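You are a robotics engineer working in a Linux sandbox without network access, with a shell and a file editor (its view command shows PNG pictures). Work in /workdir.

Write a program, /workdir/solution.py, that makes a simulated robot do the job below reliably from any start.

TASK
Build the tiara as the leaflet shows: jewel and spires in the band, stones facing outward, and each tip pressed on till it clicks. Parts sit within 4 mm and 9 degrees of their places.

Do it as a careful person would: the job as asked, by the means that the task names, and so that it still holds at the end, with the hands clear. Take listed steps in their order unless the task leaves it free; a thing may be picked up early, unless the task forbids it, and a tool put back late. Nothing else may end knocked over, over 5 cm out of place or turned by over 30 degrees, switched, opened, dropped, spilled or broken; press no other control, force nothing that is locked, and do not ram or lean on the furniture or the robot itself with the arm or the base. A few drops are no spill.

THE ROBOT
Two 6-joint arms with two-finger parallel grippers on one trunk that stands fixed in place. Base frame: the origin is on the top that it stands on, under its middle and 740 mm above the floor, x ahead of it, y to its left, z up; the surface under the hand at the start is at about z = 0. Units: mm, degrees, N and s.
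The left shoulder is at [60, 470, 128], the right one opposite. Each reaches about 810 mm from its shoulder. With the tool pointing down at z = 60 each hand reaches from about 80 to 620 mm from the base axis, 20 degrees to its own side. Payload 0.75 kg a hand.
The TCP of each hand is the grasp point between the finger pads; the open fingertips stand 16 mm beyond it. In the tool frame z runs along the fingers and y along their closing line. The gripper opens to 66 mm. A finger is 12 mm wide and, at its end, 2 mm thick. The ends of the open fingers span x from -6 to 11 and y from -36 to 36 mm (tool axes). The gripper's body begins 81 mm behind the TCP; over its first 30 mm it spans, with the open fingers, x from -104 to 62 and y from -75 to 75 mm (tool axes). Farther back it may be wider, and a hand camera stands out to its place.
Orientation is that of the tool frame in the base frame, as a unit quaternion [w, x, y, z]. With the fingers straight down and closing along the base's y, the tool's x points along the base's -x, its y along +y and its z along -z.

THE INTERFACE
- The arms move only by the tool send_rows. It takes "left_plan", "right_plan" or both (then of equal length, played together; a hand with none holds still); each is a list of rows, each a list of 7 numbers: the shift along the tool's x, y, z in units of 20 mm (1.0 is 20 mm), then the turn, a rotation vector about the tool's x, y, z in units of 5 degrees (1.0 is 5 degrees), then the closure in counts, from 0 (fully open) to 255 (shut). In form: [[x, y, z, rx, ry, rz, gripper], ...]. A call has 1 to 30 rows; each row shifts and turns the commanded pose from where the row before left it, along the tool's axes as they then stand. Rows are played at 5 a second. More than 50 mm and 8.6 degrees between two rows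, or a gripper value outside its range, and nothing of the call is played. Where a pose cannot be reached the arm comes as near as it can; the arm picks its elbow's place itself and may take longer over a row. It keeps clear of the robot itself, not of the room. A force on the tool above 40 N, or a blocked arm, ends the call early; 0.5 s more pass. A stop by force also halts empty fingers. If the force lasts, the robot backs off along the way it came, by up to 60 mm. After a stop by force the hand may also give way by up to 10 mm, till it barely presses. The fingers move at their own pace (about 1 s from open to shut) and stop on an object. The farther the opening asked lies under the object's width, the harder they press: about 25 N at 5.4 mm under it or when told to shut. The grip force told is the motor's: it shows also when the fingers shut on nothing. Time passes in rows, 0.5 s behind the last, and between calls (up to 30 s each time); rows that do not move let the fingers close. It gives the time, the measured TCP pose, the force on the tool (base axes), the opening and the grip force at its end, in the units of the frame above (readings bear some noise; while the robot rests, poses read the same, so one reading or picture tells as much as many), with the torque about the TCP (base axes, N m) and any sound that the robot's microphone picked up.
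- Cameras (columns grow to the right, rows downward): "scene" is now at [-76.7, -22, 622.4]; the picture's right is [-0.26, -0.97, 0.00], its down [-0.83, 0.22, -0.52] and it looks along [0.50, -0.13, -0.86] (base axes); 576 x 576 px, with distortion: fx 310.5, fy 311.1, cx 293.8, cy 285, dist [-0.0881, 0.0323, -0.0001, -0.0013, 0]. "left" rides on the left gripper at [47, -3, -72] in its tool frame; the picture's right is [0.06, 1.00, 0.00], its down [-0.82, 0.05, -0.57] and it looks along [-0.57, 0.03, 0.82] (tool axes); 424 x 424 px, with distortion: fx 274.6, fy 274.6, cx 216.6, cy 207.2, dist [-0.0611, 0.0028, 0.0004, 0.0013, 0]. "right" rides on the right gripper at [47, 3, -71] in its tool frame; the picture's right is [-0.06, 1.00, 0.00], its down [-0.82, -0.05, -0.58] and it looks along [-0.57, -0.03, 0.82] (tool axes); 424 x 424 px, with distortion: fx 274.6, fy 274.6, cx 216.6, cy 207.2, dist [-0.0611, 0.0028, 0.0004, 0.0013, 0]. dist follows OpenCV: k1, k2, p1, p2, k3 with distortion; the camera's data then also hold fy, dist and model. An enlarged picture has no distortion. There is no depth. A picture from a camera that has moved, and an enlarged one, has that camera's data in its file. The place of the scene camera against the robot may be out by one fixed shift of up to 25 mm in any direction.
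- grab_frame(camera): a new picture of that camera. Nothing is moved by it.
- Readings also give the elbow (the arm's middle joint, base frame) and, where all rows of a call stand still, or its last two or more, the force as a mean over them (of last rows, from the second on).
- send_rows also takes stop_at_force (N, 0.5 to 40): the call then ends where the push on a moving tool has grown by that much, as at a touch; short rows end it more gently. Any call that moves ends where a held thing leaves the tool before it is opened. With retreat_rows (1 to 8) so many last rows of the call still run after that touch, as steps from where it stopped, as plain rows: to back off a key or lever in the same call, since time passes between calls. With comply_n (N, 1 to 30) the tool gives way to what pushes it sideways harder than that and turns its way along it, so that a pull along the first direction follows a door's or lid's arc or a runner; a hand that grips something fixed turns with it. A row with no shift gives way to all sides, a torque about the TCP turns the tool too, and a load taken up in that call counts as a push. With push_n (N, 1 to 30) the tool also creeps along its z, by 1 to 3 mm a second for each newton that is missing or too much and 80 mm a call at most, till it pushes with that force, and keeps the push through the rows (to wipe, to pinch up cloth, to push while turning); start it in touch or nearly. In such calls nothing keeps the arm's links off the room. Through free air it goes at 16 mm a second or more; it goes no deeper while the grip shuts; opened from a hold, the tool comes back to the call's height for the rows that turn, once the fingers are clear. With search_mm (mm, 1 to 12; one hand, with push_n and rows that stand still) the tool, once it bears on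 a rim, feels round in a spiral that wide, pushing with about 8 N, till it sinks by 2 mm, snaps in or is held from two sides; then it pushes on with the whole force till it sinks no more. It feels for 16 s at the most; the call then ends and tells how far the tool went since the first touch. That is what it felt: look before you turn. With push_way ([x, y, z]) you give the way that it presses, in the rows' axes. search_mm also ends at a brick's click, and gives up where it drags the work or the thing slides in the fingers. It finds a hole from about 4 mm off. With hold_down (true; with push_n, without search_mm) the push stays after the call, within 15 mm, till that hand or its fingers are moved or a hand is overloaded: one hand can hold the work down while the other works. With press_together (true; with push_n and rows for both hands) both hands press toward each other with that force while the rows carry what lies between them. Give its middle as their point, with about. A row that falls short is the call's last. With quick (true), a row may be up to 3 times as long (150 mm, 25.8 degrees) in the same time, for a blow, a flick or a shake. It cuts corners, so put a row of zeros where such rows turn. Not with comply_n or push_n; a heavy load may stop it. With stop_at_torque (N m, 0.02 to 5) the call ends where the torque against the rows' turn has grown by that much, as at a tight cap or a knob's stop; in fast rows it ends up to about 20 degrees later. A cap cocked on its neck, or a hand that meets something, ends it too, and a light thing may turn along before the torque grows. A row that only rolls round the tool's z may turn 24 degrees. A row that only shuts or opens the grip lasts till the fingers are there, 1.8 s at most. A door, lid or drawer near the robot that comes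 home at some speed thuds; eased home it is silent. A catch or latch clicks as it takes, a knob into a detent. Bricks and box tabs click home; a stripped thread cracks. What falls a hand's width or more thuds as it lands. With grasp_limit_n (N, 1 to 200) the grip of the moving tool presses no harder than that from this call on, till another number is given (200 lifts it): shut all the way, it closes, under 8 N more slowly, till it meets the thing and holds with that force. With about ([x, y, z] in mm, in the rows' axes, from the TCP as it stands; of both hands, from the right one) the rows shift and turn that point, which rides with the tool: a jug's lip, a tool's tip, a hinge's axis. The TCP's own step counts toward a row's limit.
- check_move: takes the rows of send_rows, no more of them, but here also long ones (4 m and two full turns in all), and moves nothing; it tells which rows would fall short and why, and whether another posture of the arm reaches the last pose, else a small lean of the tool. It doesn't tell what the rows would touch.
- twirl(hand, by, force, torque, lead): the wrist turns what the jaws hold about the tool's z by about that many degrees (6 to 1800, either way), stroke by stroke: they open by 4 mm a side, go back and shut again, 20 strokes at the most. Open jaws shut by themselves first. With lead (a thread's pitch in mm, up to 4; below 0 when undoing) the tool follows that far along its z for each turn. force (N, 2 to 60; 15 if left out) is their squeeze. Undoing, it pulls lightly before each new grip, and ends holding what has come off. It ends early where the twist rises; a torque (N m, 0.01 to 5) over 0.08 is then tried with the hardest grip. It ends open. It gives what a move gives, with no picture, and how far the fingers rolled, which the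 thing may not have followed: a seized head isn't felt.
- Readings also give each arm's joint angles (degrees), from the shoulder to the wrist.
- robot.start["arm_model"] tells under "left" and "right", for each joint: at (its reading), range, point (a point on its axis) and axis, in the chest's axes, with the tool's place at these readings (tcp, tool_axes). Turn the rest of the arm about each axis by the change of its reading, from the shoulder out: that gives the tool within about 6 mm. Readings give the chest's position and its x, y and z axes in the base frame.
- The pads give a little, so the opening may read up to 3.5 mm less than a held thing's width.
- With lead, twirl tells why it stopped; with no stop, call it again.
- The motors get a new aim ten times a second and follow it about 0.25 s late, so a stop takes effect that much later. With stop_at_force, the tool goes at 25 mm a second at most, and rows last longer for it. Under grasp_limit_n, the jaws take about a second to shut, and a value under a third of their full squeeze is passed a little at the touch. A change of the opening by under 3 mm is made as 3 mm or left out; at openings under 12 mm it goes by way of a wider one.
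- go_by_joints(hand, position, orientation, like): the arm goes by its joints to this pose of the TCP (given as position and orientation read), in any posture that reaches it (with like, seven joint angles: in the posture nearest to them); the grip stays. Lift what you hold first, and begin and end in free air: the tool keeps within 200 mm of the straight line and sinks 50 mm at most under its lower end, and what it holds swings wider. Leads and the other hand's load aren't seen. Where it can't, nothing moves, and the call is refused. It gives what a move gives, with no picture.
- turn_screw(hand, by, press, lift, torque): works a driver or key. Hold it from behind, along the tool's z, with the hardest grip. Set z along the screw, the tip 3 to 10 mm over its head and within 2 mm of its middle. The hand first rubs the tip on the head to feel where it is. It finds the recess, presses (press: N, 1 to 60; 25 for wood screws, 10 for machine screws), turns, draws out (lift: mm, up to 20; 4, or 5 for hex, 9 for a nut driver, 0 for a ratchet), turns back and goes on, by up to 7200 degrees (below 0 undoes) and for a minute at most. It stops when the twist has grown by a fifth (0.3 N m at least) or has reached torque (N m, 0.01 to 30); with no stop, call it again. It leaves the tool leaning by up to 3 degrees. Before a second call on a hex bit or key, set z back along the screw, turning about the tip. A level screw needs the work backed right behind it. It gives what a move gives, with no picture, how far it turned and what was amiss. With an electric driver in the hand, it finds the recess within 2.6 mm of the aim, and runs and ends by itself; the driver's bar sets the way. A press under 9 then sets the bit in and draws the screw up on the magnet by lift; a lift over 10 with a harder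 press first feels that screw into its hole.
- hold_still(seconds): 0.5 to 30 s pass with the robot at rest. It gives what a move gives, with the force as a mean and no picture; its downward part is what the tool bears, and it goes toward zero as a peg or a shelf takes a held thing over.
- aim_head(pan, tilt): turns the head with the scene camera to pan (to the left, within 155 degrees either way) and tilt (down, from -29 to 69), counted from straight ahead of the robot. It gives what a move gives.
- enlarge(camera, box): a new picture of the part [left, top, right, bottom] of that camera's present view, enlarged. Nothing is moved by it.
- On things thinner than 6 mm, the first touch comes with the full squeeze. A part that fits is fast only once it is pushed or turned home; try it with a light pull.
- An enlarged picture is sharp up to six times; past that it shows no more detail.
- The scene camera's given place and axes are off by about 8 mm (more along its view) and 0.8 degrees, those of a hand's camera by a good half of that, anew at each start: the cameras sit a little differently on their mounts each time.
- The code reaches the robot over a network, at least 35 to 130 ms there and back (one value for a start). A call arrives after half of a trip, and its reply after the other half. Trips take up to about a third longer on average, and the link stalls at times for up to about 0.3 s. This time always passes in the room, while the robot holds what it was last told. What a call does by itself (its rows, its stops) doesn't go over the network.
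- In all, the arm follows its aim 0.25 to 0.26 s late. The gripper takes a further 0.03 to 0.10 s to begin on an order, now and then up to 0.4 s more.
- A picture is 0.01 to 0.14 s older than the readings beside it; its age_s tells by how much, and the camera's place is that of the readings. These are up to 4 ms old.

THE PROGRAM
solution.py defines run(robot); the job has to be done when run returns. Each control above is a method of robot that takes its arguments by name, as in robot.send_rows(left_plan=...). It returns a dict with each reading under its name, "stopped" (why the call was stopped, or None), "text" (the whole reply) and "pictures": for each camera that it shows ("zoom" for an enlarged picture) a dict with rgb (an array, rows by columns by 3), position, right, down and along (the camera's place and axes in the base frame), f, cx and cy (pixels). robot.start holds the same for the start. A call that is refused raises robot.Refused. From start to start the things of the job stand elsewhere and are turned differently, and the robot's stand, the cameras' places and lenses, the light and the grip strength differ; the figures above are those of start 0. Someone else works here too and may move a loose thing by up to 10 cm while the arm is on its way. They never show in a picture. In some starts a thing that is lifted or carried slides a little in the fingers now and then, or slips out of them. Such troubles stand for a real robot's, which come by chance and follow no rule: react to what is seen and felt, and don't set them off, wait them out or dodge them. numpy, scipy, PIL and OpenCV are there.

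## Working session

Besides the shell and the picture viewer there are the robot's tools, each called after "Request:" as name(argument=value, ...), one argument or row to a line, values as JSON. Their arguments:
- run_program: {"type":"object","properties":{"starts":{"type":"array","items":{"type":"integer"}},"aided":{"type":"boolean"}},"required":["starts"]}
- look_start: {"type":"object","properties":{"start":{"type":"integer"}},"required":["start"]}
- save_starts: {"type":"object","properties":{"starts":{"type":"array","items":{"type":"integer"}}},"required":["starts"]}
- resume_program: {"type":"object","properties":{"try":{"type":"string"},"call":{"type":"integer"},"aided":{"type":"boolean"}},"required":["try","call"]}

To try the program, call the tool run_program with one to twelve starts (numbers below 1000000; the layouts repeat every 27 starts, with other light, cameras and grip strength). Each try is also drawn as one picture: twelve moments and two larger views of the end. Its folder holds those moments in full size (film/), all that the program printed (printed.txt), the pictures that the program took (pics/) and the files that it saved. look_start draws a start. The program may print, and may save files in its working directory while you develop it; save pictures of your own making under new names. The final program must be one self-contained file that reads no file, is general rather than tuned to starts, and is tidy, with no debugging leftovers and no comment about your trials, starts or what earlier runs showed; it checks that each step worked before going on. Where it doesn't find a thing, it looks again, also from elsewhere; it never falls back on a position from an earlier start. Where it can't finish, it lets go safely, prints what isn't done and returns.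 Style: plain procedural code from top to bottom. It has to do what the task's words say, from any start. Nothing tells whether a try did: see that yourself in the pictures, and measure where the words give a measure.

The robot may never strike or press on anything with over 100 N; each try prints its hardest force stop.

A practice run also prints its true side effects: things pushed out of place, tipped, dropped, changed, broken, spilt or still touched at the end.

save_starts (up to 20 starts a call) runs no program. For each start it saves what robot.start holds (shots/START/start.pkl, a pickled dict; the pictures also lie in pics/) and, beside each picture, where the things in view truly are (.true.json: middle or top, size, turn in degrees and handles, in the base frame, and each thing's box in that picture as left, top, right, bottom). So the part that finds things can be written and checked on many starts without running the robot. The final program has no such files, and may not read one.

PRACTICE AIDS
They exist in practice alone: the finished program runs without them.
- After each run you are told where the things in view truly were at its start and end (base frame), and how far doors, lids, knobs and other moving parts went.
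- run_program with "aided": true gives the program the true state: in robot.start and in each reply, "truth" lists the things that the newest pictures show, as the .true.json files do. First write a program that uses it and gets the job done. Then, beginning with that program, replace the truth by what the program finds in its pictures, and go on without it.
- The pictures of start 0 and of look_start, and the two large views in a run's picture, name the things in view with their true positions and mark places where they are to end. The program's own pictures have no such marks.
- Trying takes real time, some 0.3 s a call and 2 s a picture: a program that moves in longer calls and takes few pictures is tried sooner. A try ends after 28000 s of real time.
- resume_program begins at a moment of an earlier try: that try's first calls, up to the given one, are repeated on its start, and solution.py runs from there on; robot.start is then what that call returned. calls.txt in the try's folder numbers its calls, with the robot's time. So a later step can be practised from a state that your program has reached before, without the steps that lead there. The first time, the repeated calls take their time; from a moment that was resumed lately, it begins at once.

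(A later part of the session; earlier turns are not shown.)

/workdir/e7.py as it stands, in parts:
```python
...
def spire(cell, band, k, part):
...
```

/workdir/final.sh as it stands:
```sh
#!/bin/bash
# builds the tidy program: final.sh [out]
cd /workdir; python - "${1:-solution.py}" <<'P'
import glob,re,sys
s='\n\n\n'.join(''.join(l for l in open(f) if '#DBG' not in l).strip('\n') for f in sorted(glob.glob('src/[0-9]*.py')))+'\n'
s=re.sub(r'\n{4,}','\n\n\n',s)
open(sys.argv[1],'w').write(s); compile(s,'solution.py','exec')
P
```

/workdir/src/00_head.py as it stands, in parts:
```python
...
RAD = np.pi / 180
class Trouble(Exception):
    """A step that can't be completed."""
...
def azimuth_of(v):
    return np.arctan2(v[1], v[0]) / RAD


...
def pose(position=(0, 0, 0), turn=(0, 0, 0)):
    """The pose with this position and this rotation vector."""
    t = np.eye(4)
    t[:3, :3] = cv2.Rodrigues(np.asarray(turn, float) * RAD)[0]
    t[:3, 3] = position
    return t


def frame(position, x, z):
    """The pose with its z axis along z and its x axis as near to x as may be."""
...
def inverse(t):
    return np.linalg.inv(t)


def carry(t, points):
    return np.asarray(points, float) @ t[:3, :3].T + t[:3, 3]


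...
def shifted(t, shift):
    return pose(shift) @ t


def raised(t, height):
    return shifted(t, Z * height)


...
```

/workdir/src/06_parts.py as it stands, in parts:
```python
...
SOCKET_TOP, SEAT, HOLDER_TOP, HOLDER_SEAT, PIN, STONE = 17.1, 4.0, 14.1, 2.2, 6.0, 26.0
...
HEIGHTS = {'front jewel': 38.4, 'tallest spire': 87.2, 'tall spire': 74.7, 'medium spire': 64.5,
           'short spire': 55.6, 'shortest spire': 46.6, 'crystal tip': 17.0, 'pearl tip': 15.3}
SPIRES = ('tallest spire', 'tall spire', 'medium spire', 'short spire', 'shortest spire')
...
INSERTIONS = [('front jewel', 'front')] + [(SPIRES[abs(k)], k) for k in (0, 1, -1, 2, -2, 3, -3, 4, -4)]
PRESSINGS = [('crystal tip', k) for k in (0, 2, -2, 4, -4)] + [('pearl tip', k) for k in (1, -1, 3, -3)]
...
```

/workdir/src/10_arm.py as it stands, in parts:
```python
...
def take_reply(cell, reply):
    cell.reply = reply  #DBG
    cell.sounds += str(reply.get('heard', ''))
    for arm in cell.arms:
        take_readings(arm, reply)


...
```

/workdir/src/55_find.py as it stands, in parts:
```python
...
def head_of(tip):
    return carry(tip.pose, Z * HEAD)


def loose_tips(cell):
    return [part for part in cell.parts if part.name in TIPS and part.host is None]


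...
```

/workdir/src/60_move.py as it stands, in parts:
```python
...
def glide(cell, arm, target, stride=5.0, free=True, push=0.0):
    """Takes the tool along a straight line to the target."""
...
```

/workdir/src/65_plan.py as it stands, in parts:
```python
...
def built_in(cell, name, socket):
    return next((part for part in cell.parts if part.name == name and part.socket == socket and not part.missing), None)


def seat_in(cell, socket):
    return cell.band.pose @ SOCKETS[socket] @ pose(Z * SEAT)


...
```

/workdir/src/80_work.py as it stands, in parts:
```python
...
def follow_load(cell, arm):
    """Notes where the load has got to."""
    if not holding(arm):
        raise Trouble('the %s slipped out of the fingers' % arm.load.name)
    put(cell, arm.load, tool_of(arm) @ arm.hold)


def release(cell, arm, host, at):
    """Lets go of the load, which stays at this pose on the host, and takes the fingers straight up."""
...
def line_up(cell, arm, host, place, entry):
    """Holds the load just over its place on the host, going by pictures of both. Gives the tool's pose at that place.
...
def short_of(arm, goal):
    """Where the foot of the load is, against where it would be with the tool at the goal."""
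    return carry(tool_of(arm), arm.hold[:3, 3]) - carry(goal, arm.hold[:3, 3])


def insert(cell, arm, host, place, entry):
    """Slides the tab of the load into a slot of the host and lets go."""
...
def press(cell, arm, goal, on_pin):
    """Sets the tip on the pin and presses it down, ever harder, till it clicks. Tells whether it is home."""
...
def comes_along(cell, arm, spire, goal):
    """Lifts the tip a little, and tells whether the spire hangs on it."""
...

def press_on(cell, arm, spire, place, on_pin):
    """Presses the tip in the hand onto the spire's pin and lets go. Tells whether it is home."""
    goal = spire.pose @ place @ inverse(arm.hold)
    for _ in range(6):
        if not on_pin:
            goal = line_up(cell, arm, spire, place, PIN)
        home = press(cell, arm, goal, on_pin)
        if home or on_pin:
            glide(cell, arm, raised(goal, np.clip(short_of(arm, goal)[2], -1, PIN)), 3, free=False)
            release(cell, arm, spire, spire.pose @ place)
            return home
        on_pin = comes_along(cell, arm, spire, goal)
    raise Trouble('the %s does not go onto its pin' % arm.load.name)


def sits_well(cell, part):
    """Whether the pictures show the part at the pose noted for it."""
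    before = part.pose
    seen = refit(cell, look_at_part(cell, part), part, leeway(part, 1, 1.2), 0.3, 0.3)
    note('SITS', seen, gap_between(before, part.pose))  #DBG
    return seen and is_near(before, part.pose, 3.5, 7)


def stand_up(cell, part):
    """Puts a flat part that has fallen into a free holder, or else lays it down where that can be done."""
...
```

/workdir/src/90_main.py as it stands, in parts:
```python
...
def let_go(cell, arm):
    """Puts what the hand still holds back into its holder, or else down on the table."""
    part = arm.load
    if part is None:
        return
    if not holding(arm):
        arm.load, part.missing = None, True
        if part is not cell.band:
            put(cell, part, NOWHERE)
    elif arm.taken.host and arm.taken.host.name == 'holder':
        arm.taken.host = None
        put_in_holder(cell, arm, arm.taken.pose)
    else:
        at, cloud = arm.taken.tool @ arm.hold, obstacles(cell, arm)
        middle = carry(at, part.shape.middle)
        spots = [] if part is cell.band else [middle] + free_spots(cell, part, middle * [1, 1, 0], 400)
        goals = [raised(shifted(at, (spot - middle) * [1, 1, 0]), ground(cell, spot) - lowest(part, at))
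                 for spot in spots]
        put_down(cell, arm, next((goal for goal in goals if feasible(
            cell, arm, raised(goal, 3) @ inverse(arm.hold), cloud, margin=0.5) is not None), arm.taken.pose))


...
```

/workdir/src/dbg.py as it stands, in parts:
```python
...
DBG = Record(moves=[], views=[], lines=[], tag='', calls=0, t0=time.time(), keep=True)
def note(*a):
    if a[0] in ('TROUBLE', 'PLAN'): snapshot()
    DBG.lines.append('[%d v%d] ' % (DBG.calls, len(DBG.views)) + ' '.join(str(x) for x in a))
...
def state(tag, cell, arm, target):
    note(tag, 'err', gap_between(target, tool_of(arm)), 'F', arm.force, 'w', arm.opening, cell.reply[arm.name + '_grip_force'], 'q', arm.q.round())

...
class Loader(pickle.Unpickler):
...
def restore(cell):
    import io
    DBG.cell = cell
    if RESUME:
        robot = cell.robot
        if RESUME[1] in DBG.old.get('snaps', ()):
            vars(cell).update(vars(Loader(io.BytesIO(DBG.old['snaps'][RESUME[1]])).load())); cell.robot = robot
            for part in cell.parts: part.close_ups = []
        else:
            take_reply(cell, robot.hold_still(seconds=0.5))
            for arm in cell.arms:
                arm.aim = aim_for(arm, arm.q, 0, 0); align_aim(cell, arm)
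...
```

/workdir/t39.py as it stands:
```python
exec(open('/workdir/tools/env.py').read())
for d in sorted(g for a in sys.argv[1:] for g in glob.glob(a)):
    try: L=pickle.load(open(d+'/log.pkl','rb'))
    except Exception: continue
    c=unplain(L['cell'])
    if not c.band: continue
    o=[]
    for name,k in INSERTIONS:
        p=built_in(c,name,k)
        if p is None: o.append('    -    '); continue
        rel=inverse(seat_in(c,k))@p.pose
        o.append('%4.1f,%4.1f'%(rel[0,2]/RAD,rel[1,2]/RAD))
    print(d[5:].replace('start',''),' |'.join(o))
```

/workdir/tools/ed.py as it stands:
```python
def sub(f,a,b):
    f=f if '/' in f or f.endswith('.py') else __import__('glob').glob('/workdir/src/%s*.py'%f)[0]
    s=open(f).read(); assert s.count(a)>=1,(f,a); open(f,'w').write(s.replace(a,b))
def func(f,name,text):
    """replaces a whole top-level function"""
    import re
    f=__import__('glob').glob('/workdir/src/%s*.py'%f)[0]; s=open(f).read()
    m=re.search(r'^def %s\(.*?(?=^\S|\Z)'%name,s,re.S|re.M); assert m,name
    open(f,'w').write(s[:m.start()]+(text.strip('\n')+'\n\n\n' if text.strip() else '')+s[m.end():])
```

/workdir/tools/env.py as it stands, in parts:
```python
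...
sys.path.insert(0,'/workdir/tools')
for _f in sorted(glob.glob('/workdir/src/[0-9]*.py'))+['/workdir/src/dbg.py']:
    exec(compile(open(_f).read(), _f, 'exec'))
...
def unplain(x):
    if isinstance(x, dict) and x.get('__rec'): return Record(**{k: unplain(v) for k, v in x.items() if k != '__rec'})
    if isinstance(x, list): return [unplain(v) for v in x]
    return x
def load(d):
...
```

```bash
cd /workdir; export OMP_NUM_THREADS=1; cat > t40.py <<'EOF'
exec(open('/workdir/tools/env.py').read())
for d,nm in (('runs/025_start57','tallest spire'),('runs/026_start67','front jewel')):
    L=pickle.load(open(d+'/log.pkl','rb')); c=unplain(L['cell']); S=seat_in(c,0 if nm[0]=='t' else 'front')
    o=[]
    for i,f in enumerate(L['fits']):
        rel=inverse(S)@f['pose']
        if f['name']==nm and np.linalg.norm(rel[:3,3])<8: o.append('f%d c%d %s: %.1f,%.1f (%.2f)'%(i,L['views'][f['views'][0]]['call'],L['views'][f['views'][0]]['tag'],rel[0,2]/RAD,rel[1,2]/RAD,f['fitness'].mean()))
    print('\n'.join(o[:22]))
EOF
python t40.py; grep -n "press \|PULL\|SITS\|TEXT" runs/025_start57/notes.txt | sed -n 11,30p | cut -c1-150
```

```text
f117 c246 tallest spire 0: 0.0,-0.2 (0.62)
f242 c638 stock: -0.0,-0.2 (0.58)
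f265 c683 crystal tip 0: 0.0,-0.3 (0.53)
f270 c688 crystal tip 0: 0.0,-0.2 (0.53)
f274 c696 crystal tip 0: -5.0,1.6 (0.42)
f275 c696 crystal tip 0: -4.7,-0.2 (0.62)
f276 c700 crystal tip 0: -4.7,-0.2 (0.61)
f281 c704 crystal tip 0: -4.9,-0.3 (0.60)
f285 c711 crystal tip 0: -4.9,-0.4 (0.58)
f386 c1133 stock: -4.9,-0.3 (0.61)
f98 c214 front jewel front: -0.3,-0.5 (0.42)
f223 c610 stock: -0.2,-1.6 (0.41)
f286 c877 stock: 0.1,-2.6 (0.41)
f322 c1073 stock: 0.9,-3.3 (0.41)
f344 c1211 stock: 1.1,-3.5 (0.42)
f363 c1301 stock: 0.0,-3.6 (0.48)
f403 c1439 stock: 0.8,-4.0 (0.41)
f471 c1759 stock: 1.1,-4.3 (0.39)
f488 c1910 stock: 0.8,-4.4 (0.39)
f504 c2046 stock: 1.2,-4.8 (0.40)
f516 c2136 stock: 0.2,-5.0 (0.46)
f540 c2272 stock: 0.8,-5.5 (0.40)
f556 c2409 stock: 1.1,-5.8 (0.39)
f572 c2545 stock: 1.0,-6.1 (0.40)
f584 c2635 stock: 0.2,-6.1 (0.45)
f608 c2773 stock: 0.9,-6.6 (0.41)
f624 c2905 stock: 1.0,-7.0 (0.38)
f640 c3039 stock: 0.9,-7.3 (0.39)
507:[691 v309] press 5.2 0 [0.32 0.29 4.91] F [0.5 2.3 5.2] w 12.9
508:[692 v309] press 3.7 0 [-0.03 -0.08  2.74] F [-1.3 -7.7 -0.1] w 12.9
509:[693 v309] press 1.5 4 [-0.69 -0.45  0.34] F [0.  1.7 4.4] w 12.9
510:[694 v309] press -0.9 8 [-1.32 -0.15 -3.42] F [-1.5  0.4  4.4] w 12.9
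513:[698 v312] PULL 121.9549454618718 250.71826310744876 5.652418087573295
531:[714 v321] press 5.2 0 [0.65 0.46 7.35] F [-1.1  1.7  7. ] w 12.9
532:[715 v321] press 5.2 0 [0.26 0.56 6.15] F [-0.1  1.9  3.9] w 12.9
533:[716 v321] press 5.0 4 [0.25 0.45 5.96] F [-0.2  2.2  5.8] w 12.9
534:[717 v321] press 4.8 8 [-0.39 -0.21  5.35] F [ 0.6 -0.3  8. ] w 12.9
535:[718 v321] press 4.1 12 [-0.58 -0.23  4.92] F [0.1 2.7 8.1] w 12.9
536:[719 v321] press 3.7 16 [-0.9  -0.14  4.06] F [-0.8 -0.8 10.1] w 12.9
537:[720 v321] press 2.9 20 [-0.5   0.16  3.19] F [-0.2  1.7 12.9] w 12.9
538:[721 v321] TEXT heard: snap
539:[721 v321] press 2.0 24 [-1.04 -0.22  0.52] F [ 0.2  2.5 12.4] w 12.9
541:[727 v324] SITS True [-0.22  0.6   0.74  0.5   0.78  0.38]
560:[751 v333] press 5.2 0 [1.54 0.53 7.45] F [0.6 1.  4.3] w 12.9
561:[752 v333] press 5.2 0 [0.25 0.37 6.56] F [ 2.9 -0.8  2.6] w 12.9
562:[753 v333] press 5.2 4 [-0.19  0.19  6.42] F [4.7 1.9 5. ] w 12.9
563:[754 v333] press 5.2 8 [-0.36  0.01  5.92] F [4.1 1.2 4.9] w 12.9
564:[755 v333] press 4.7 12 [-0.92 -0.73  4.69] F [1.5 0.5 5.7] w 12.9
```

```bash
cd /workdir; export OMP_NUM_THREADS=1; cat > e3.py <<'EOF'
import sys; sys.path.insert(0,'tools')
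from ed import *
func('80','press_on','''
def press_on(cell, arm, spire, place, on_pin):
    """Presses the tip in the hand onto the spire's pin and lets go. Tells whether it is home.

    A spire that has come to lean in its socket is set upright by the tip, once that is on.
    """
    goal = spire.pose @ place @ inverse(arm.hold)
    for _ in range(6):
        if not on_pin:
            goal = line_up(cell, arm, spire, place, PIN)
        home = press(cell, arm, goal, on_pin)
        if home or on_pin:
            height = np.clip(short_of(arm, goal)[2], -1, PIN)
            glide(cell, arm, raised(goal, height), 3, free=False)
            if home and spire.pose[2, 2] < np.cos(2.5 * RAD):
                spire.pose = frame(carry(spire.pose, 7 * Z) - 7 * Z, spire.pose[:3, 0], Z)
                for _ in range(2):
                    glide(cell, arm, raised(spire.pose @ place @ inverse(arm.hold), height), 2, free=False)
                    state('upright', cell, arm, spire.pose @ place @ inverse(arm.hold))  #DBG
            release(cell, arm, spire, spire.pose @ place)
            return home
        on_pin = comes_along(cell, arm, spire, goal)
    raise Trouble('the %s does not go onto its pin' % arm.load.name)
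''')
sub('90','''    elif arm.taken.host and arm.taken.host.name == 'holder':''','''    elif arm.taken.host and arm.taken.host.name in SPIRES:
        release(cell, arm, arm.taken.host, arm.taken.pose)
    elif arm.taken.host and arm.taken.host.name == 'holder':''')
sub('90','"""Puts what the hand still holds back into its holder, or else down on the table."""','"""Leaves what the hand still holds on its spire, or puts it back into its holder, or else down on the table."""')
sub('src/dbg.py',"            for part in cell.parts: part.close_ups = []\n","            for part in cell.parts: part.close_ups = []\n            cell.backdrop = getattr(cell, 'backdrop', [])\n")
EOF
python e3.py; cat resume.sh; grep -n "PLAN" runs/026_start71/notes.txt | sed -n 11,14p | cut -c1-200; python - <<'EOF'
import pickle
exec(open('/workdir/tools/env.py').read())
print(sorted(pickle.load(open('/workdir/runs/026_start71/log.pkl','rb'))['snaps']))
EOF
```

```text
#!/bin/bash
# usage: resume.sh RUN CALL -> solution.py that goes on from there
cd /workdir; echo "RESUME = ('$1', $2)" > /tmp/resume.py; ./build.sh /tmp/resume.py
401:[544 v259] PLAN shortest spire right ease 3.6 opening 16 lean [34, 35] [356.34 113.49  10.  ] [ 336.04 -215.89   12.34]
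423:[583 v272] PLAN shortest spire right ease 4.6 opening 16 lean [0, 0] [288.27 -23.12  10.17] [263.61 -90.85  12.59]
481:[675 v339] PLAN crystal tip right ease 2.6 opening 24 lean [29, 59] [ 450.93 -486.14    7.03] [ 240.02 -187.93   93.61]
535:[738 v363] PLAN crystal tip right ease 4.2 opening 24 lean [31, 30] [ 432.95 -267.69   16.41] [ 325.1  -358.3    14.92]
[114, 141, 185, 199, 258, 306, 337, 383, 423, 463, 503, 544, 583, 675, 738, 758, 798, 819, 880, 902, 940, 960, 1009, 1060, 1103, 1154, 1162, 1178]
```

```bash
cd /workdir; cat build.sh; cat > /tmp/resume.py <<'EOF'
RESUME = ('026_start71', 675)
_press = press
def press(cell, arm, goal, on_pin):
    if getattr(DBG, 'missed', 0) < 1 and not on_pin:
        DBG.missed = 1
        goal = shifted(goal, -3.8 * cell.band.pose[:3, 0])
    return _press(cell, arm, goal, on_pin)
EOF
./build.sh /tmp/resume.py
```

```text
#!/bin/bash
# usage: build.sh [experiment files]  -> solution.py with debugging
cd /workdir; cat src/[0-9]*.py src/dbg.py "$@" > solution.py; python -m py_compile solution.py
```

Request:
resume_program(
  try="026_start71",
  call=675,
)

```text
start 71: the program ran to its end; ended at 1494 s after 612 calls; force stops 0; side effects: none; picture: runs/027_start71/film.png
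truly, at the start (base frame, mm): tiara band middle [319.0, -165.0, 17.0], turned -90.0 degrees; front jewel middle [286.0, 74.0, 29.0], turned -91.0 degrees; shortest spire middle [287.0, -20.0, 33.0], turned -91.0 degrees; short spire middle [355.0, -21.0, 38.0], turned -91.0 degrees; medium spire middle [357.0, 73.0, 42.0], turned -91.0 degrees; tall spire middle [425.0, 71.0, 47.0], turned -91.0 degrees; tallest spire middle [292.0, 121.0, 53.0], turned -91.0 degrees; tall spire middle [426.0, 118.0, 47.0], turned -91.0 degrees; medium spire middle [356.0, 26.0, 42.0], turned -91.0 degrees; short spire middle [288.0, 27.0, 38.0], turned -91.0 degrees; shortest spire middle [358.0, 120.0, 33.0], turned -91.0 degrees; crystal tip middle [427.0, -273.0, 9.0], turned 66.0 degrees; pearl tip middle [199.0, -480.0, 8.0], turned 107.0 degrees; crystal tip middle [439.0, -492.0, 7.0], turned -146.0 degrees; pearl tip middle [397.0, -444.0, 16.0], turned 67.0 degrees; crystal tip middle [474.0, -168.0, 7.0], turned 45.0 degrees
truly, at the end (base frame, mm): tiara band middle [287.0, -158.0, 17.0], turned -60.0 degrees; front jewel middle [224.0, -195.0, 32.0], turned -61.0 degrees; shortest spire middle [259.0, -92.0, 36.0], turned -148.0 degrees; short spire middle [238.0, -111.0, 40.0], turned -127.0 degrees; medium spire middle [276.0, -222.0, 45.0], turned -16.0 degrees; tall spire middle [252.0, -210.0, 50.0], turned -38.0 degrees; tallest spire middle [234.0, -189.0, 56.0], turned -61.0 degrees; tall spire middle [225.0, -163.0, 50.0], turned -81.0 degrees; medium spire middle [227.0, -136.0, 45.0], turned -104.0 degrees; short spire middle [304.0, -225.0, 40.0], turned 6.0 degrees; shortest spire middle [330.0, -216.0, 36.0], turned 28.0 degrees; crystal tip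 middle [227.0, -136.0, 80.0], turned -15.0 degrees; pearl tip middle [238.0, -111.0, 70.0], turned -118.0 degrees; crystal tip middle [234.0, -189.0, 102.0], turned -6.0 degrees; pearl tip middle [225.0, -163.0, 89.0], turned -69.0 degrees; crystal tip middle [276.0, -222.0, 80.0], turned -74.0 degrees
The tiara is built.
```

```bash
cd /workdir; export OMP_NUM_THREADS=1; ls runs | tail -3; grep -n "press \|PULL\|SITS\|TEXT\|upright\|TROUBLE" runs/027_start71/notes.txt | head -24 | cut -c1-150; python t39.py 'runs/027*'; tail -1 runs/027_start71/notes.txt
```

```text
026_start76
026_start83
027_start71
61:[763 v66] press 5.2 0 [-0.53 -0.55  7.  ] F [-6.1 -3.2  3. ] w 12.5
62:[764 v66] press 5.2 0 [0.47 0.3  6.58] F [-2.2 -1.6  3.3] w 12.5
63:[765 v66] press 5.2 4 [0.91 0.5  5.81] F [2.2 2.5 6.1] w 12.5
64:[766 v66] press 4.6 8 [0.57 0.21 5.3 ] F [3.9 2.4 8.2] w 12.5
65:[767 v66] press 4.1 12 [-0.17 -0.41  3.58] F [4.8 2.6 9. ] w 12.5
66:[768 v66] press 2.4 16 [-0.26 -0.42  3.35] F [ 0.1  0.5 12.3] w 12.5
67:[769 v66] TEXT heard: snap
68:[769 v66] press 2.1 20 [ 0.09 -0.8   0.6 ] F [ 3.1  0.8 12.2] w 12.5
70:[775 v69] SITS True [-0.15 -0.26  0.65 -1.15 -0.42 -0.32]
96:[822 v81] press 5.2 0 [0.82 0.46 6.92] F [0.9 0.4 5.6] w 12.8
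97:[823 v81] press 5.2 0 [-0.07  0.21  6.47] F [1.1 1.3 3.2] w 12.8
98:[824 v81] press 5.2 4 [-0.08  0.26  5.99] F [1.9 1.6 7.2] w 12.8
99:[825 v81] press 4.8 8 [-0.06 -0.39  5.2 ] F [-0.1  0.6  6.4] w 12.8
100:[826 v81] press 4.0 12 [-0.07 -0.1   4.47] F [ 0.8 -0.8  9.9] w 12.8
101:[827 v81] press 3.3 16 [ 0.19 -0.35  3.89] F [ 1.9  0.4 10. ] w 12.8
102:[828 v81] press 2.7 20 [ 0.08 -0.36  3.33] F [ 1.2  1.1 12.9] w 12.8
103:[829 v81] TEXT heard: snap
104:[829 v81] press 2.1 24 [-0.02 -2.21  0.56] F [ 0.4  1.5 13.4] w 12.8
106:[835 v84] SITS True [-0.1  -0.22  0.33 -0.16 -0.25 -0.01]
138:[890 v99] press 5.2 0 [1.06 1.49 5.97] F [1.4 1.6 4.1] w 12.5
139:[891 v99] press 4.8 0 [-0.82 -0.15  4.49] F [ 1.8  6.7 -0.3] w 12.5
140:[892 v99] press 3.3 4 [-1.8  -0.74  1.52] F [-1.9 -0.3  3.5] w 12.5
141:[893 v99] press 0.3 8 [-2.5   0.33 -2.99] F [-1.3  2.1  2.4] w 12.5
144:[897 v102] PULL 15.765776114021218 163.72190124502316 8.740146542421558
027_71 -0.3,-1.6 |-0.0,-0.4 | 0.2, 0.5 |-0.3, 0.2 | 0.5, 0.0 |-0.5, 0.5 |-0.1,-0.3 | 0.4,-0.5 |-0.7, 0.6 | 0.6,-0.4
real 1700 s
```

```bash
cd /workdir; grep -c upright runs/027_start71/notes.txt; grep -n "PULL\|TROUBLE" runs/027_start71/notes.txt | cut -c1-150; sed -n 50,60p runs/027_start71/notes.txt | cut -c1-190
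```

```text
0
144:[897 v102] PULL 15.765776114021218 163.72190124502316 8.740146542421558
[757 v63] fit 28 tallest spire views [60, 61, 62] n [345, 173, 351] score 0.60 moved [0.01 0.16 0.   0.02 0.04 0.09] slack 0.45
[757 v63] fit 29 crystal tip views [60, 61, 62] n [112, 118, 101] score 0.43 moved [ 0.2  -0.09  0.01 -0.16  0.18 -0.02] slack 0.01
[757 v63] fit 30 crystal tip views [60, 61, 62] n [112, 114, 100] score 0.44 moved [ 0.16 -0.11  0.04 -0.38  0.7  -0.15] slack 0.01
[757 v63] fit 31 crystal tip views [60, 61, 62] n [112, 116, 100] score 0.44 moved [ 0.17 -0.12  4.03 -0.45  0.59 -0.27] slack 0.01
[757 v63] line up 1 [-0.07 -0.71  9.23] tilt 0.4
[759 v63] home_in 1 [-0.13 -0.34 -0.09]
[762 v66] fit 32 tallest spire views [63, 64, 65] n [346, 170, 352] score 0.59 moved [-0.02 -0.03 -0.13 -0.    0.02 -0.06] slack 0.39
[762 v66] fit 33 crystal tip views [63, 64, 65] n [113, 119, 101] score 0.45 moved [-0.   -0.06  0.22 -0.14 -0.06  0.  ] slack 0.01
[762 v66] fit 34 crystal tip views [63, 64, 65] n [113, 119, 101] score 0.45 moved [-0.02 -0.1   0.23 -0.29  0.03 -0.04] slack 0.01
[762 v66] fit 35 crystal tip views [63, 64, 65] n [106, 118, 100] score 0.45 moved [ 0.01 -0.05  4.23 -0.03 -0.05 -0.13] slack 0.01
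[762 v66] line up 2 [0.11 0.3  9.95] tilt 0.1
```

```bash
cd /workdir; cat > /tmp/resume.py <<'EOF'
RESUME = ('026_start71', 675)
_press = press
def press(cell, arm, goal, on_pin):
    spire = built_in(cell, SPIRES[0], 0)
    if getattr(DBG, 'missed', 0) < 3 and not on_pin and spire.pose[2, 2] > np.cos(2.5 * RAD):
        DBG.missed = getattr(DBG, 'missed', 0) + 1
        goal = shifted(goal, -(4.5 + DBG.missed * 0.8) * cell.band.pose[:3, 0])
    return _press(cell, arm, goal, on_pin)
_left = steps_left
def steps_left(cell, steps=INSERTIONS + PRESSINGS[:1]):
    return _left(cell, steps)
EOF
./build.sh /tmp/resume.py
```

```text
(no output)
```

Request:
resume_program(
  try="026_start71",
  call=675,
)

```text
start 71: the program ran to its end; ended at 867 s after 204 calls; force stops 0; side effects: none; picture: runs/028_start71/film.png
truly, at the start (base frame, mm): tiara band middle [319.0, -165.0, 17.0], turned -90.0 degrees; front jewel middle [286.0, 74.0, 29.0], turned -91.0 degrees; shortest spire middle [287.0, -20.0, 33.0], turned -91.0 degrees; short spire middle [355.0, -21.0, 38.0], turned -91.0 degrees; medium spire middle [357.0, 73.0, 42.0], turned -91.0 degrees; tall spire middle [425.0, 71.0, 47.0], turned -91.0 degrees; tallest spire middle [292.0, 121.0, 53.0], turned -91.0 degrees; tall spire middle [426.0, 118.0, 47.0], turned -91.0 degrees; medium spire middle [356.0, 26.0, 42.0], turned -91.0 degrees; short spire middle [288.0, 27.0, 38.0], turned -91.0 degrees; shortest spire middle [358.0, 120.0, 33.0], turned -91.0 degrees; crystal tip middle [427.0, -273.0, 9.0], turned 66.0 degrees; pearl tip middle [199.0, -480.0, 8.0], turned 107.0 degrees; crystal tip middle [439.0, -492.0, 7.0], turned -146.0 degrees; pearl tip middle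 [397.0, -444.0, 16.0], turned 67.0 degrees; crystal tip middle [474.0, -168.0, 7.0], turned 45.0 degrees
truly, at the end (base frame, mm): tiara band middle [287.0, -158.0, 17.0], turned -60.0 degrees; front jewel middle [224.0, -195.0, 32.0], turned -61.0 degrees; shortest spire middle [258.0, -91.0, 36.0], turned -148.0 degrees; short spire middle [239.0, -111.0, 40.0], turned -126.0 degrees; medium spire middle [277.0, -222.0, 45.0], turned -16.0 degrees; tall spire middle [252.0, -210.0, 50.0], turned -38.0 degrees; tallest spire middle [234.0, -189.0, 56.0], turned -61.0 degrees; tall spire middle [225.0, -163.0, 50.0], turned -82.0 degrees; medium spire middle [226.0, -135.0, 45.0], turned -105.0 degrees; short spire middle [304.0, -225.0, 40.0], turned 7.0 degrees; shortest spire middle [330.0, -216.0, 36.0], turned 29.0 degrees; crystal tip middle [427.0, -273.0, 9.0], turned 66.0 degrees; crystal tip middle [234.0, -189.0, 102.0], turned -22.0 degrees; pearl tip middle [397.0, -444.0, 16.0], turned 67.0 degrees; crystal tip middle [474.0, -168.0, 7.0], turned 45.0 degrees; pearl tip middle [174.0, -96.0, 8.0], turned 48.0 degrees
The tiara is built.
```

```bash
cd /workdir; export OMP_NUM_THREADS=1; grep -n "press \|PULL\|SITS\|TEXT\|upright\|TROUBLE" runs/028_start71/notes.txt | cut -c1-150; sed -i 's/^for d,nm in .*/for d,nm in ((sys.argv[1],"tallest spire"),):/' t40.py; python t40.py runs/028_start71
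```

```text
55:[758 v63] press 5.2 0 [-0.45 -0.29  6.6 ] F [-8.1 -6.4  2.8] w 12.8
56:[759 v63] press 5.2 0 [-0.18 -0.1   6.59] F [-7.9 -4.7  2.3] w 12.8
57:[760 v63] press 5.2 4 [-0.18  0.03  6.6 ] F [-1.9 -0.8  5.6] w 12.8
58:[761 v63] press 5.2 8 [-0.12 -0.02  6.54] F [-1.5 -1.6  7.8] w 12.8
59:[762 v63] press 5.2 12 [-0.11  0.09  6.55] F [-4.9 -3.6 10.2] w 12.8
60:[763 v63] press 5.2 16 [-0.03  0.07  6.55] F [-2.4 -1.4 12. ] w 12.8
61:[764 v63] press 5.2 20 [ 0.27 -0.13  6.31] F [ 1.4  1.2 13.5] w 12.8
64:[768 v66] PULL 329.22052347849956 327.2149697611229 0.03512787636473824
83:[788 v75] press 5.2 0 [-1.38 -0.13  6.63] F [-7.6 -4.3  1.1] w 12.8
84:[789 v75] press 5.2 0 [-0.61  0.08  6.4 ] F [-3.4 -2.6  3.7] w 12.8
85:[790 v75] press 5.2 4 [-0.44 -0.01  6.43] F [-3.9 -1.   6. ] w 12.8
86:[791 v75] press 5.2 8 [-0.35 -0.    6.43] F [0.  0.2 7.5] w 12.8
87:[792 v75] press 5.2 12 [-0.35 -0.06  6.43] F [-2.1 -1.2 10.7] w 12.8
88:[793 v75] press 5.2 16 [-0.22  0.03  6.37] F [-2.4 -1.9 12.3] w 12.8
89:[794 v75] press 5.2 20 [-0.   -0.03  6.26] F [-1.  -0.1 13. ] w 12.8
92:[798 v78] PULL 346.8364148466975 345.66339773872824 0.03372826978862875
105:[811 v84] press 5.2 0 [-0.48  0.17  6.59] F [-7.6 -4.4  1.3] w 12.8
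106:[812 v84] press 5.2 0 [-0.11  0.11  6.18] F [-1.4  0.6  4. ] w 12.8
107:[813 v84] press 5.0 4 [0.3  0.31 5.55] F [-1.3  0.2  6.7] w 12.8
108:[814 v84] press 4.3 8 [0.34 0.12 4.83] F [-0.3 -0.6  8. ] w 12.8
109:[815 v84] press 3.6 12 [1.09 0.25 3.62] F [1.6 2.6 9.7] w 12.8
110:[816 v84] press 2.4 16 [0.9  0.22 2.95] F [ 2.5  2.  12.2] w 12.8
111:[817 v84] TEXT heard: snap
112:[817 v84] press 1.8 20 [ 1.22 -0.36  0.19] F [ 3.1  1.9 10.4] w 12.8
114:[823 v87] SITS True [ 0.09 -0.29  0.39 -0.01 -0.48 -0.07]
f2 c700 stock: -0.1,-0.4 (0.54)
f23 c748 crystal tip 0: -0.2,-0.4 (0.60)
f28 c755 crystal tip 0: -0.2,-0.3 (0.58)
f32 c766 crystal tip 0: -0.3,-0.4 (0.60)
f33 c766 crystal tip 0: -0.3,-0.4 (0.60)
f34 c770 crystal tip 0: -0.3,-0.3 (0.59)
f39 c777 crystal tip 0: -0.3,-0.4 (0.58)
f43 c785 crystal tip 0: -0.3,-0.4 (0.58)
f47 c796 crystal tip 0: -0.4,-0.3 (0.62)
f48 c796 crystal tip 0: -0.4,-0.4 (0.62)
f49 c800 crystal tip 0: -0.3,-0.3 (0.59)
f54 c808 crystal tip 0: -0.3,-0.4 (0.59)
f61 c853 stock: -0.3,-0.2 (0.58)
```

```bash
cd /workdir; cat > /tmp/resume.py <<'EOF'
RESUME = ('026_start71', 675)
_press = press
def press(cell, arm, goal, on_pin):
    if not getattr(DBG, 'missed', 0):
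        DBG.missed = 1
        out = cell.band.pose[:3, 0]
        for way in (9 * Z - 12 * out, 1 * Z - 12 * out, 1 * Z + 0.5 * out, 12 * Z + 0.5 * out):
            glide(cell, arm, shifted(goal, way), 2, free=False)
        return False
    return _press(cell, arm, goal, on_pin)
_left = steps_left
def steps_left(cell, steps=INSERTIONS + PRESSINGS[:1]):
    return _left(cell, steps)
EOF
./build.sh /tmp/resume.py
```

```text
(no output)
```

Request:
resume_program(
  try="026_start71",
  call=675,
)

```text
start 71: the program ran to its end; ended at 846 s after 175 calls; force stops 0; side effects: none; picture: runs/029_start71/film.png
truly, at the start (base frame, mm): tiara band middle [319.0, -165.0, 17.0], turned -90.0 degrees; front jewel middle [286.0, 74.0, 29.0], turned -91.0 degrees; shortest spire middle [287.0, -20.0, 33.0], turned -91.0 degrees; short spire middle [355.0, -21.0, 38.0], turned -91.0 degrees; medium spire middle [357.0, 73.0, 42.0], turned -91.0 degrees; tall spire middle [425.0, 71.0, 47.0], turned -91.0 degrees; tallest spire middle [292.0, 121.0, 53.0], turned -91.0 degrees; tall spire middle [426.0, 118.0, 47.0], turned -91.0 degrees; medium spire middle [356.0, 26.0, 42.0], turned -91.0 degrees; short spire middle [288.0, 27.0, 38.0], turned -91.0 degrees; shortest spire middle [358.0, 120.0, 33.0], turned -91.0 degrees; crystal tip middle [427.0, -273.0, 9.0], turned 66.0 degrees; pearl tip middle [199.0, -480.0, 8.0], turned 107.0 degrees; crystal tip middle [439.0, -492.0, 7.0], turned -146.0 degrees; pearl tip middle [397.0, -444.0, 16.0], turned 67.0 degrees; crystal tip middle [474.0, -168.0, 7.0], turned 45.0 degrees
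truly, at the end (base frame, mm): tiara band middle [287.0, -158.0, 17.0], turned -60.0 degrees; front jewel middle [224.0, -195.0, 32.0], turned -61.0 degrees; shortest spire middle [258.0, -91.0, 36.0], turned -148.0 degrees; short spire middle [239.0, -111.0, 40.0], turned -126.0 degrees; medium spire middle [277.0, -222.0, 45.0], turned -16.0 degrees; tall spire middle [252.0, -210.0, 50.0], turned -38.0 degrees; tallest spire middle [234.0, -189.0, 56.0], turned -60.0 degrees; tall spire middle [225.0, -163.0, 50.0], turned -82.0 degrees; medium spire middle [226.0, -135.0, 45.0], turned -105.0 degrees; short spire middle [304.0, -225.0, 40.0], turned 7.0 degrees; shortest spire middle [330.0, -216.0, 36.0], turned 28.0 degrees; crystal tip middle [427.0, -273.0, 9.0], turned 66.0 degrees; crystal tip middle [234.0, -189.0, 102.0], turned -32.0 degrees; pearl tip middle [397.0, -444.0, 16.0], turned 67.0 degrees; crystal tip middle [474.0, -168.0, 7.0], turned 45.0 degrees; pearl tip middle [174.0, -96.0, 8.0], turned 48.0 degrees
The tiara is built.
```

```bash
cd /workdir; export OMP_NUM_THREADS=1; grep -n "press \|PULL\|SITS\|TEXT\|upright\|TROUBLE" runs/029_start71/notes.txt | cut -c1-150;  python t40.py runs/029_start71
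```

```text
63:[771 v69] PULL 352.8492385448542 352.25642343943633 -0.022578011929368813
76:[782 v75] press 5.2 0 [1.01 0.23 6.34] F [6.6 3.4 0.2] w 12.5
77:[783 v75] press 5.1 0 [ 0.72 -0.13  6.36] F [ 8.6  4.8 -0.6] w 12.5
78:[784 v75] press 5.1 4 [-1.13 -0.04  5.3 ] F [-1.5 -1.5  4.5] w 12.5
79:[785 v75] press 4.1 8 [-0.16 -0.48  4.77] F [0.7 1.3 6.8] w 12.5
80:[786 v75] press 3.6 12 [ 0.03 -0.06  3.81] F [-1.8 -1.7  8.3] w 12.5
81:[787 v75] press 2.6 16 [ 0.11 -0.28  3.2 ] F [-1.1 -1.6 10.6] w 12.5
82:[788 v75] TEXT heard: snap
83:[788 v75] press 2.0 20 [1.29 0.19 0.24] F [ 1.7  0.8 11.3] w 12.5
85:[794 v78] SITS True [ 0.37 -0.14  0.37 -0.15 -0.1  -0.13]
f2 c700 stock: -0.1,-0.4 (0.54)
f23 c750 crystal tip 0: -0.2,-0.4 (0.60)
f28 c756 crystal tip 0: -0.2,-0.3 (0.58)
f32 c761 crystal tip 0: -0.3,-0.3 (0.58)
f36 c769 crystal tip 0: -0.3,-0.4 (0.63)
f37 c769 crystal tip 0: -0.3,-0.4 (0.63)
f38 c773 crystal tip 0: -0.2,-0.3 (0.61)
f43 c779 crystal tip 0: -0.2,-0.4 (0.59)
f50 c824 stock: -0.2,-0.2 (0.56)
```

```bash
cd /workdir; cat > /tmp/resume.py <<'EOF'
RESUME = ('026_start71', 708)
def restore(cell):
    import io
    DBG.cell = cell; robot = cell.robot; old = DBG.old
    vars(cell).update(vars(Loader(io.BytesIO(old['snaps'][675])).load())); cell.robot = robot; cell.backdrop = []
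    for part in cell.parts: part.close_ups = []
    take_reply(cell, robot.hold_still(seconds=0.5))
    for arm in cell.arms:
        m = [m for m in old['moves'] if m['arm'] == arm.name and m['call'] <= 708][-1]
        arm.aim, arm.bias = m['aim'], m['bias']
    arm = cell.right; arm.grip = 255
    f = [f for f in old['fits'] if f['name'] == 'crystal tip' and old['views'][f['views'][0]]['call'] < 704][-3]
    tool = [m for m in old['moves'] if m['arm'] == 'right' and m['call'] <= old['views'][f['views'][0]]['call']][-1]['tool']
    tip = min(loose_tips(cell), key=lambda t: np.linalg.norm(head_of(t)[:2] - (445, -488)))
    arm.load, arm.hold = tip, inverse(tool) @ f['pose']
    spire = built_in(cell, SPIRES[0], 0)
    spire.pose = spire.pose @ pose(7 * Z, 4.5 * Y) @ pose(-7 * Z)
    follow_load(cell, arm)
    place = pose(Z * (HEIGHTS[spire.name] - PIN), Z * azimuth_of((inverse(spire.pose) @ tip.pose)[:3, 0]))
    note('HOME', press_on(cell, arm, spire, place, False), sits_well(cell, tip))
    tip.socket = 0
_left = steps_left
def steps_left(cell, steps=INSERTIONS + PRESSINGS[:1]):
    return _left(cell, steps)
EOF
./build.sh /tmp/resume.py; sed -n 706,711p runs/026_start71/calls.txt | cut -c1-100
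```

```text
706 791.6 s send_rows
707 793.0 s send_rows
708 796.4 s send_rows
709 796.4 s enlarge
710 796.5 s enlarge
711 796.6 s enlarge
```

Request:
resume_program(
  try="026_start71",
  call=708,
)

```text
start 71: the program ran to its end; ended at 835 s after 85 calls; force stops 0; side effects: none; picture: runs/030_start71/film.png
truly, at the start (base frame, mm): tiara band middle [319.0, -165.0, 17.0], turned -90.0 degrees; front jewel middle [286.0, 74.0, 29.0], turned -91.0 degrees; shortest spire middle [287.0, -20.0, 33.0], turned -91.0 degrees; short spire middle [355.0, -21.0, 38.0], turned -91.0 degrees; medium spire middle [357.0, 73.0, 42.0], turned -91.0 degrees; tall spire middle [425.0, 71.0, 47.0], turned -91.0 degrees; tallest spire middle [292.0, 121.0, 53.0], turned -91.0 degrees; tall spire middle [426.0, 118.0, 47.0], turned -91.0 degrees; medium spire middle [356.0, 26.0, 42.0], turned -91.0 degrees; short spire middle [288.0, 27.0, 38.0], turned -91.0 degrees; shortest spire middle [358.0, 120.0, 33.0], turned -91.0 degrees; crystal tip middle [427.0, -273.0, 9.0], turned 66.0 degrees; pearl tip middle [199.0, -480.0, 8.0], turned 107.0 degrees; crystal tip middle [439.0, -492.0, 7.0], turned -146.0 degrees; pearl tip middle [397.0, -444.0, 16.0], turned 67.0 degrees; crystal tip middle [474.0, -168.0, 7.0], turned 45.0 degrees
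truly, at the end (base frame, mm): tiara band middle [287.0, -158.0, 17.0], turned -60.0 degrees; front jewel middle [224.0, -195.0, 32.0], turned -61.0 degrees; shortest spire middle [258.0, -91.0, 36.0], turned -148.0 degrees; short spire middle [239.0, -111.0, 40.0], turned -126.0 degrees; medium spire middle [277.0, -222.0, 45.0], turned -16.0 degrees; tall spire middle [252.0, -210.0, 50.0], turned -38.0 degrees; tallest spire middle [234.0, -189.0, 56.0], turned -60.0 degrees; tall spire middle [225.0, -163.0, 50.0], turned -82.0 degrees; medium spire middle [226.0, -135.0, 45.0], turned -105.0 degrees; short spire middle [304.0, -225.0, 40.0], turned 7.0 degrees; shortest spire middle [330.0, -216.0, 36.0], turned 29.0 degrees; crystal tip middle [427.0, -273.0, 9.0], turned 66.0 degrees; crystal tip middle [234.0, -189.0, 102.0], turned 13.0 degrees; pearl tip middle [397.0, -444.0, 16.0], turned 67.0 degrees; crystal tip middle [474.0, -168.0, 7.0], turned 45.0 degrees; pearl tip middle [174.0, -96.0, 8.0], turned 48.0 degrees
The tiara is built.
```

```bash
cd /workdir; export OMP_NUM_THREADS=1; grep -n "press \|PULL\|SITS\|TEXT\|upright\|TROUBLE\|HOME" runs/030_start71/notes.txt | cut -c1-150;  python t40.py runs/030_start71
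```

```text
18:[724 v9] press 5.2 0 [1.38 0.28 7.14] F [1.7 2.8 3.8] w 12.8
19:[725 v9] press 5.2 0 [0.51 0.23 6.34] F [ 1.7 -0.2  4. ] w 12.8
20:[726 v9] press 5.1 4 [ 0.37 -0.36  5.82] F [2.  0.5 5.4] w 12.8
21:[727 v9] press 4.6 8 [ 0.39 -0.76  5.45] F [-3.4 -1.6  5.8] w 12.8
22:[728 v9] press 4.2 12 [ 0.3  -0.51  4.93] F [0.6 0.7 8.2] w 12.8
23:[729 v9] press 3.7 16 [ 0.16 -0.42  4.1 ] F [-0.1 -0.2  9.4] w 12.8
24:[730 v9] press 2.9 20 [ 0.25 -0.39  3.35] F [-1.8 -1.2 11.4] w 12.8
25:[731 v9] TEXT heard: snap
26:[731 v9] press 2.1 24 [1.16 0.   0.47] F [ 1.9  1.6 11.8] w 12.8
28:[737 v12] SITS True [ 0.39 -0.35  0.23  0.02  0.21 -0.03]
29:[737 v12] HOME True True
f0 c711 : -0.2,-0.3 (0.61)
f5 c715 : -0.2,-0.4 (0.59)
f9 c721 : -0.2,-0.4 (0.58)
f16 c767 stock: -0.4,-0.3 (0.56)
```

```bash
cd /workdir; export OMP_NUM_THREADS=1; python t40.py runs/026_start71; sed -n 1,8p runs/030_start71/notes.txt | cut -c1-200; sed -n 500,524p runs/026_start71/notes.txt | cut -c1-170
```

```text
f148 c304 tallest spire 0: -0.2,-0.3 (0.64)
f243 c646 stock: -0.1,-0.4 (0.54)
f264 c695 crystal tip 0: -0.2,-0.2 (0.60)
f269 c700 crystal tip 0: -0.3,-0.3 (0.58)
f273 c709 crystal tip 0: 6.2,-2.2 (0.40)
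f274 c709 crystal tip 0: 4.8,-0.2 (0.56)
f275 c713 crystal tip 0: 4.6,-0.1 (0.56)
f280 c717 crystal tip 0: 4.7,0.0 (0.56)
f284 c722 crystal tip 0: 4.7,0.1 (0.54)
f412 c1256 stock: 4.9,0.3 (0.54)
[713 v3] fit 0 tallest spire views [0, 1, 2] n [325, 165, 378] score 0.61 moved [-1.37  0.16 -0.16 -2.17  4.04  1.65] slack 0.25
[713 v3] fit 1 crystal tip views [0, 1, 2] n [110, 123, 102] score 0.47 moved [ 0.34  0.18  0.25 -0.47 -0.66 -0.05] slack 0.01
[713 v3] fit 2 crystal tip views [0, 1, 2] n [109, 123, 102] score 0.47 moved [ 0.34  0.16  0.26 -0.65 -0.61 -0.77] slack 0.01
[713 v3] fit 3 crystal tip views [0, 1, 2] n [107, 117, 89] score 0.45 moved [ 0.27 -0.14  4.23 -1.25 -0.56 -0.38] slack 0.01
[713 v3] fit 4 crystal tip views [0, 1, 2] n [114, 138, 84] score 0.20 moved [ 1.63 -1.46  5.99 -2.14 -6.06  0.03] slack 0.01
[713 v3] line up 0 [-3.49 -2.76 16.15] tilt 5.3
[717 v6] fit 5 tallest spire views [3, 4, 5] n [329, 174, 382] score 0.59 moved [-0.12 -0.1   0.13 -0.07 -0.08 -0.02] slack 0.33
[717 v6] fit 6 crystal tip views [3, 4, 5] n [106, 117, 109] score 0.43 moved [-0.22 -0.25 -0.05 -0.11  0.39  0.  ] slack 0.01
[704 v348] press 5.0 0 [0.12 0.45 5.94] F [2.6 0.4 1.5] w 12.8
[705 v348] press 4.7 4 [ 0.73 -0.38  3.99] F [1.9 1.9 3.3] w 12.8
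[706 v348] press 2.8 8 [-0.07 -0.35  1.15] F [-0.1 -0.3  2.4] w 12.8
[707 v348] press -0.1 12 [ 1.15 -1.3  -3.69] F [-0.3  0.2  3.1] w 12.8
[711 v351] fit 273 tallest spire views [348, 349, 350] n [263, 273, 380] score 0.40 moved [ 0.93  0.01 -5.3   1.43 -6.72  3.81] slack 0.34
[711 v351] fit 274 tallest spire views [348, 349, 350] n [287, 262, 362] score 0.57 moved [ 0.14  0.48  0.23  2.55 -4.43  1.39] slack 0.23
[711 v351] PULL 138.5119738813654 287.0980864164666 4.700651886884167
[715 v354] fit 275 tallest spire views [351, 352, 353] n [279, 182, 363] score 0.56 moved [ 0.02  0.56  0.27  2.56 -4.29  2.15] slack 0.25
[715 v354] fit 276 crystal tip views [351, 352, 353] n [104, 118, 109] score 0.44 moved [-0.41  0.23  0.18  0.88  2.34  0.08] slack 0.01
[715 v354] fit 277 crystal tip views [351, 352, 353] n [103, 118, 109] score 0.44 moved [-0.44  0.26  0.19  1.06  2.57  0.6 ] slack 0.01
[715 v354] fit 278 crystal tip views [351, 352, 353] n [104, 118, 108] score 0.44 moved [-0.43  0.26  4.18  1.01  2.45  0.23] slack 0.01
[715 v354] fit 279 crystal tip views [351, 352, 353] n [110, 131, 102] score 0.21 moved [ 1.61 -0.74  5.79  1.56 -3.34  0.18] slack 0.01
[715 v354] line up 0 [ 5.88  2.9  15.54] tilt 7.1
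[719 v357] fit 280 tallest spire views [354, 355, 356] n [271, 179, 363] score 0.56 moved [-0.    0.16 -0.08  0.09 -0.    0.45] slack 0.25
[719 v357] fit 281 crystal tip views [354, 355, 356] n [108, 117, 107] score 0.48 moved [ 0.19  0.03  0.01  0.04 -0.42 -0.  ] slack 0.02
[719 v357] fit 282 crystal tip views [354, 355, 356] n [108, 118, 106] score 0.48 moved [ 0.25  0.06  0.01  0.26 -0.62  0.13] slack 0.02
[719 v357] fit 283 crystal tip views [354, 355, 356] n [105, 118, 99] score 0.49 moved [ 0.24  0.02  4.    0.39 -0.82  0.48] slack 0.02
[719 v357] line up 1 [ 1.55  0.07 14.9 ] tilt 1.0
[721 v357] home_in 1 [-0.08 -0.39  0.02]
[724 v360] fit 284 tallest spire views [357, 358, 359] n [271, 177, 327] score 0.54 moved [-0.02  0.04  0.14  0.08 -0.02 -0.04] slack 0.17
[724 v360] fit 285 crystal tip views [357, 358, 359] n [107, 119, 108] score 0.45 moved [0.06 0.03 0.01 0.15 0.06 0.  ] slack 0.02
[724 v360] fit 286 crystal tip views [357, 358, 359] n [106, 119, 108] score 0.45 moved [ 0.05  0.09  0.02  0.47  0.11 -0.05] slack 0.02
[724 v360] fit 287 crystal tip views [357, 358, 359] n [107, 118, 102] score 0.47 moved [ 0.05  0.09  4.01  0.69 -0.08 -0.12] slack 0.02
[724 v360] line up 2 [0.19 0.49 9.36] tilt 0.3
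[725 v360] press 5.2 0 [0.58 0.2  5.8 ] F [2.2 0.9 5.3] w 12.8
```

```bash
cd /workdir; export OMP_NUM_THREADS=1; cat > e4.py <<'EOF'
import sys; sys.path.insert(0,'tools')
from ed import *
func('80','press_on','''
def press_on(cell, arm, spire, place, on_pin):
    """Presses the tip in the hand onto the spire's pin and lets go. Tells whether it is home.

    The spire may lean in its socket, so it is set upright by the tip before the fingers open.
    """
    goal = spire.pose @ place @ inverse(arm.hold)
    for _ in range(6):
        if not on_pin:
            goal = line_up(cell, arm, spire, place, PIN)
        home = press(cell, arm, goal, on_pin)
        if home or on_pin:
            height = np.clip(short_of(arm, goal)[2], -1, PIN)
            note('lean %.1f' % (np.arccos(spire.pose[2, 2]) / RAD))  #DBG
            spire.pose = frame(carry(spire.pose, 7 * Z) - 7 * Z, spire.pose[:3, 0], Z)
            glide(cell, arm, raised(spire.pose @ place @ inverse(arm.hold), height), 2, free=False)
            state('upright', cell, arm, spire.pose @ place @ inverse(arm.hold))  #DBG
            release(cell, arm, spire, spire.pose @ place)
            return home
        on_pin = comes_along(cell, arm, spire, goal)
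    raise Trouble('the %s does not go onto its pin' % arm.load.name)
''')
EOF
python e4.py; ./final.sh /tmp/final.py; python tools/lint.py /tmp/final.py; ./build.sh; rm -rf src_031; cp -r src src_031; df -h . | tail -1; du -sh runs
```

```text
2247 lines
attrs never read set()
undefined set()
/dev/vda        252G   15G   67G  19% /
14G	runs
```

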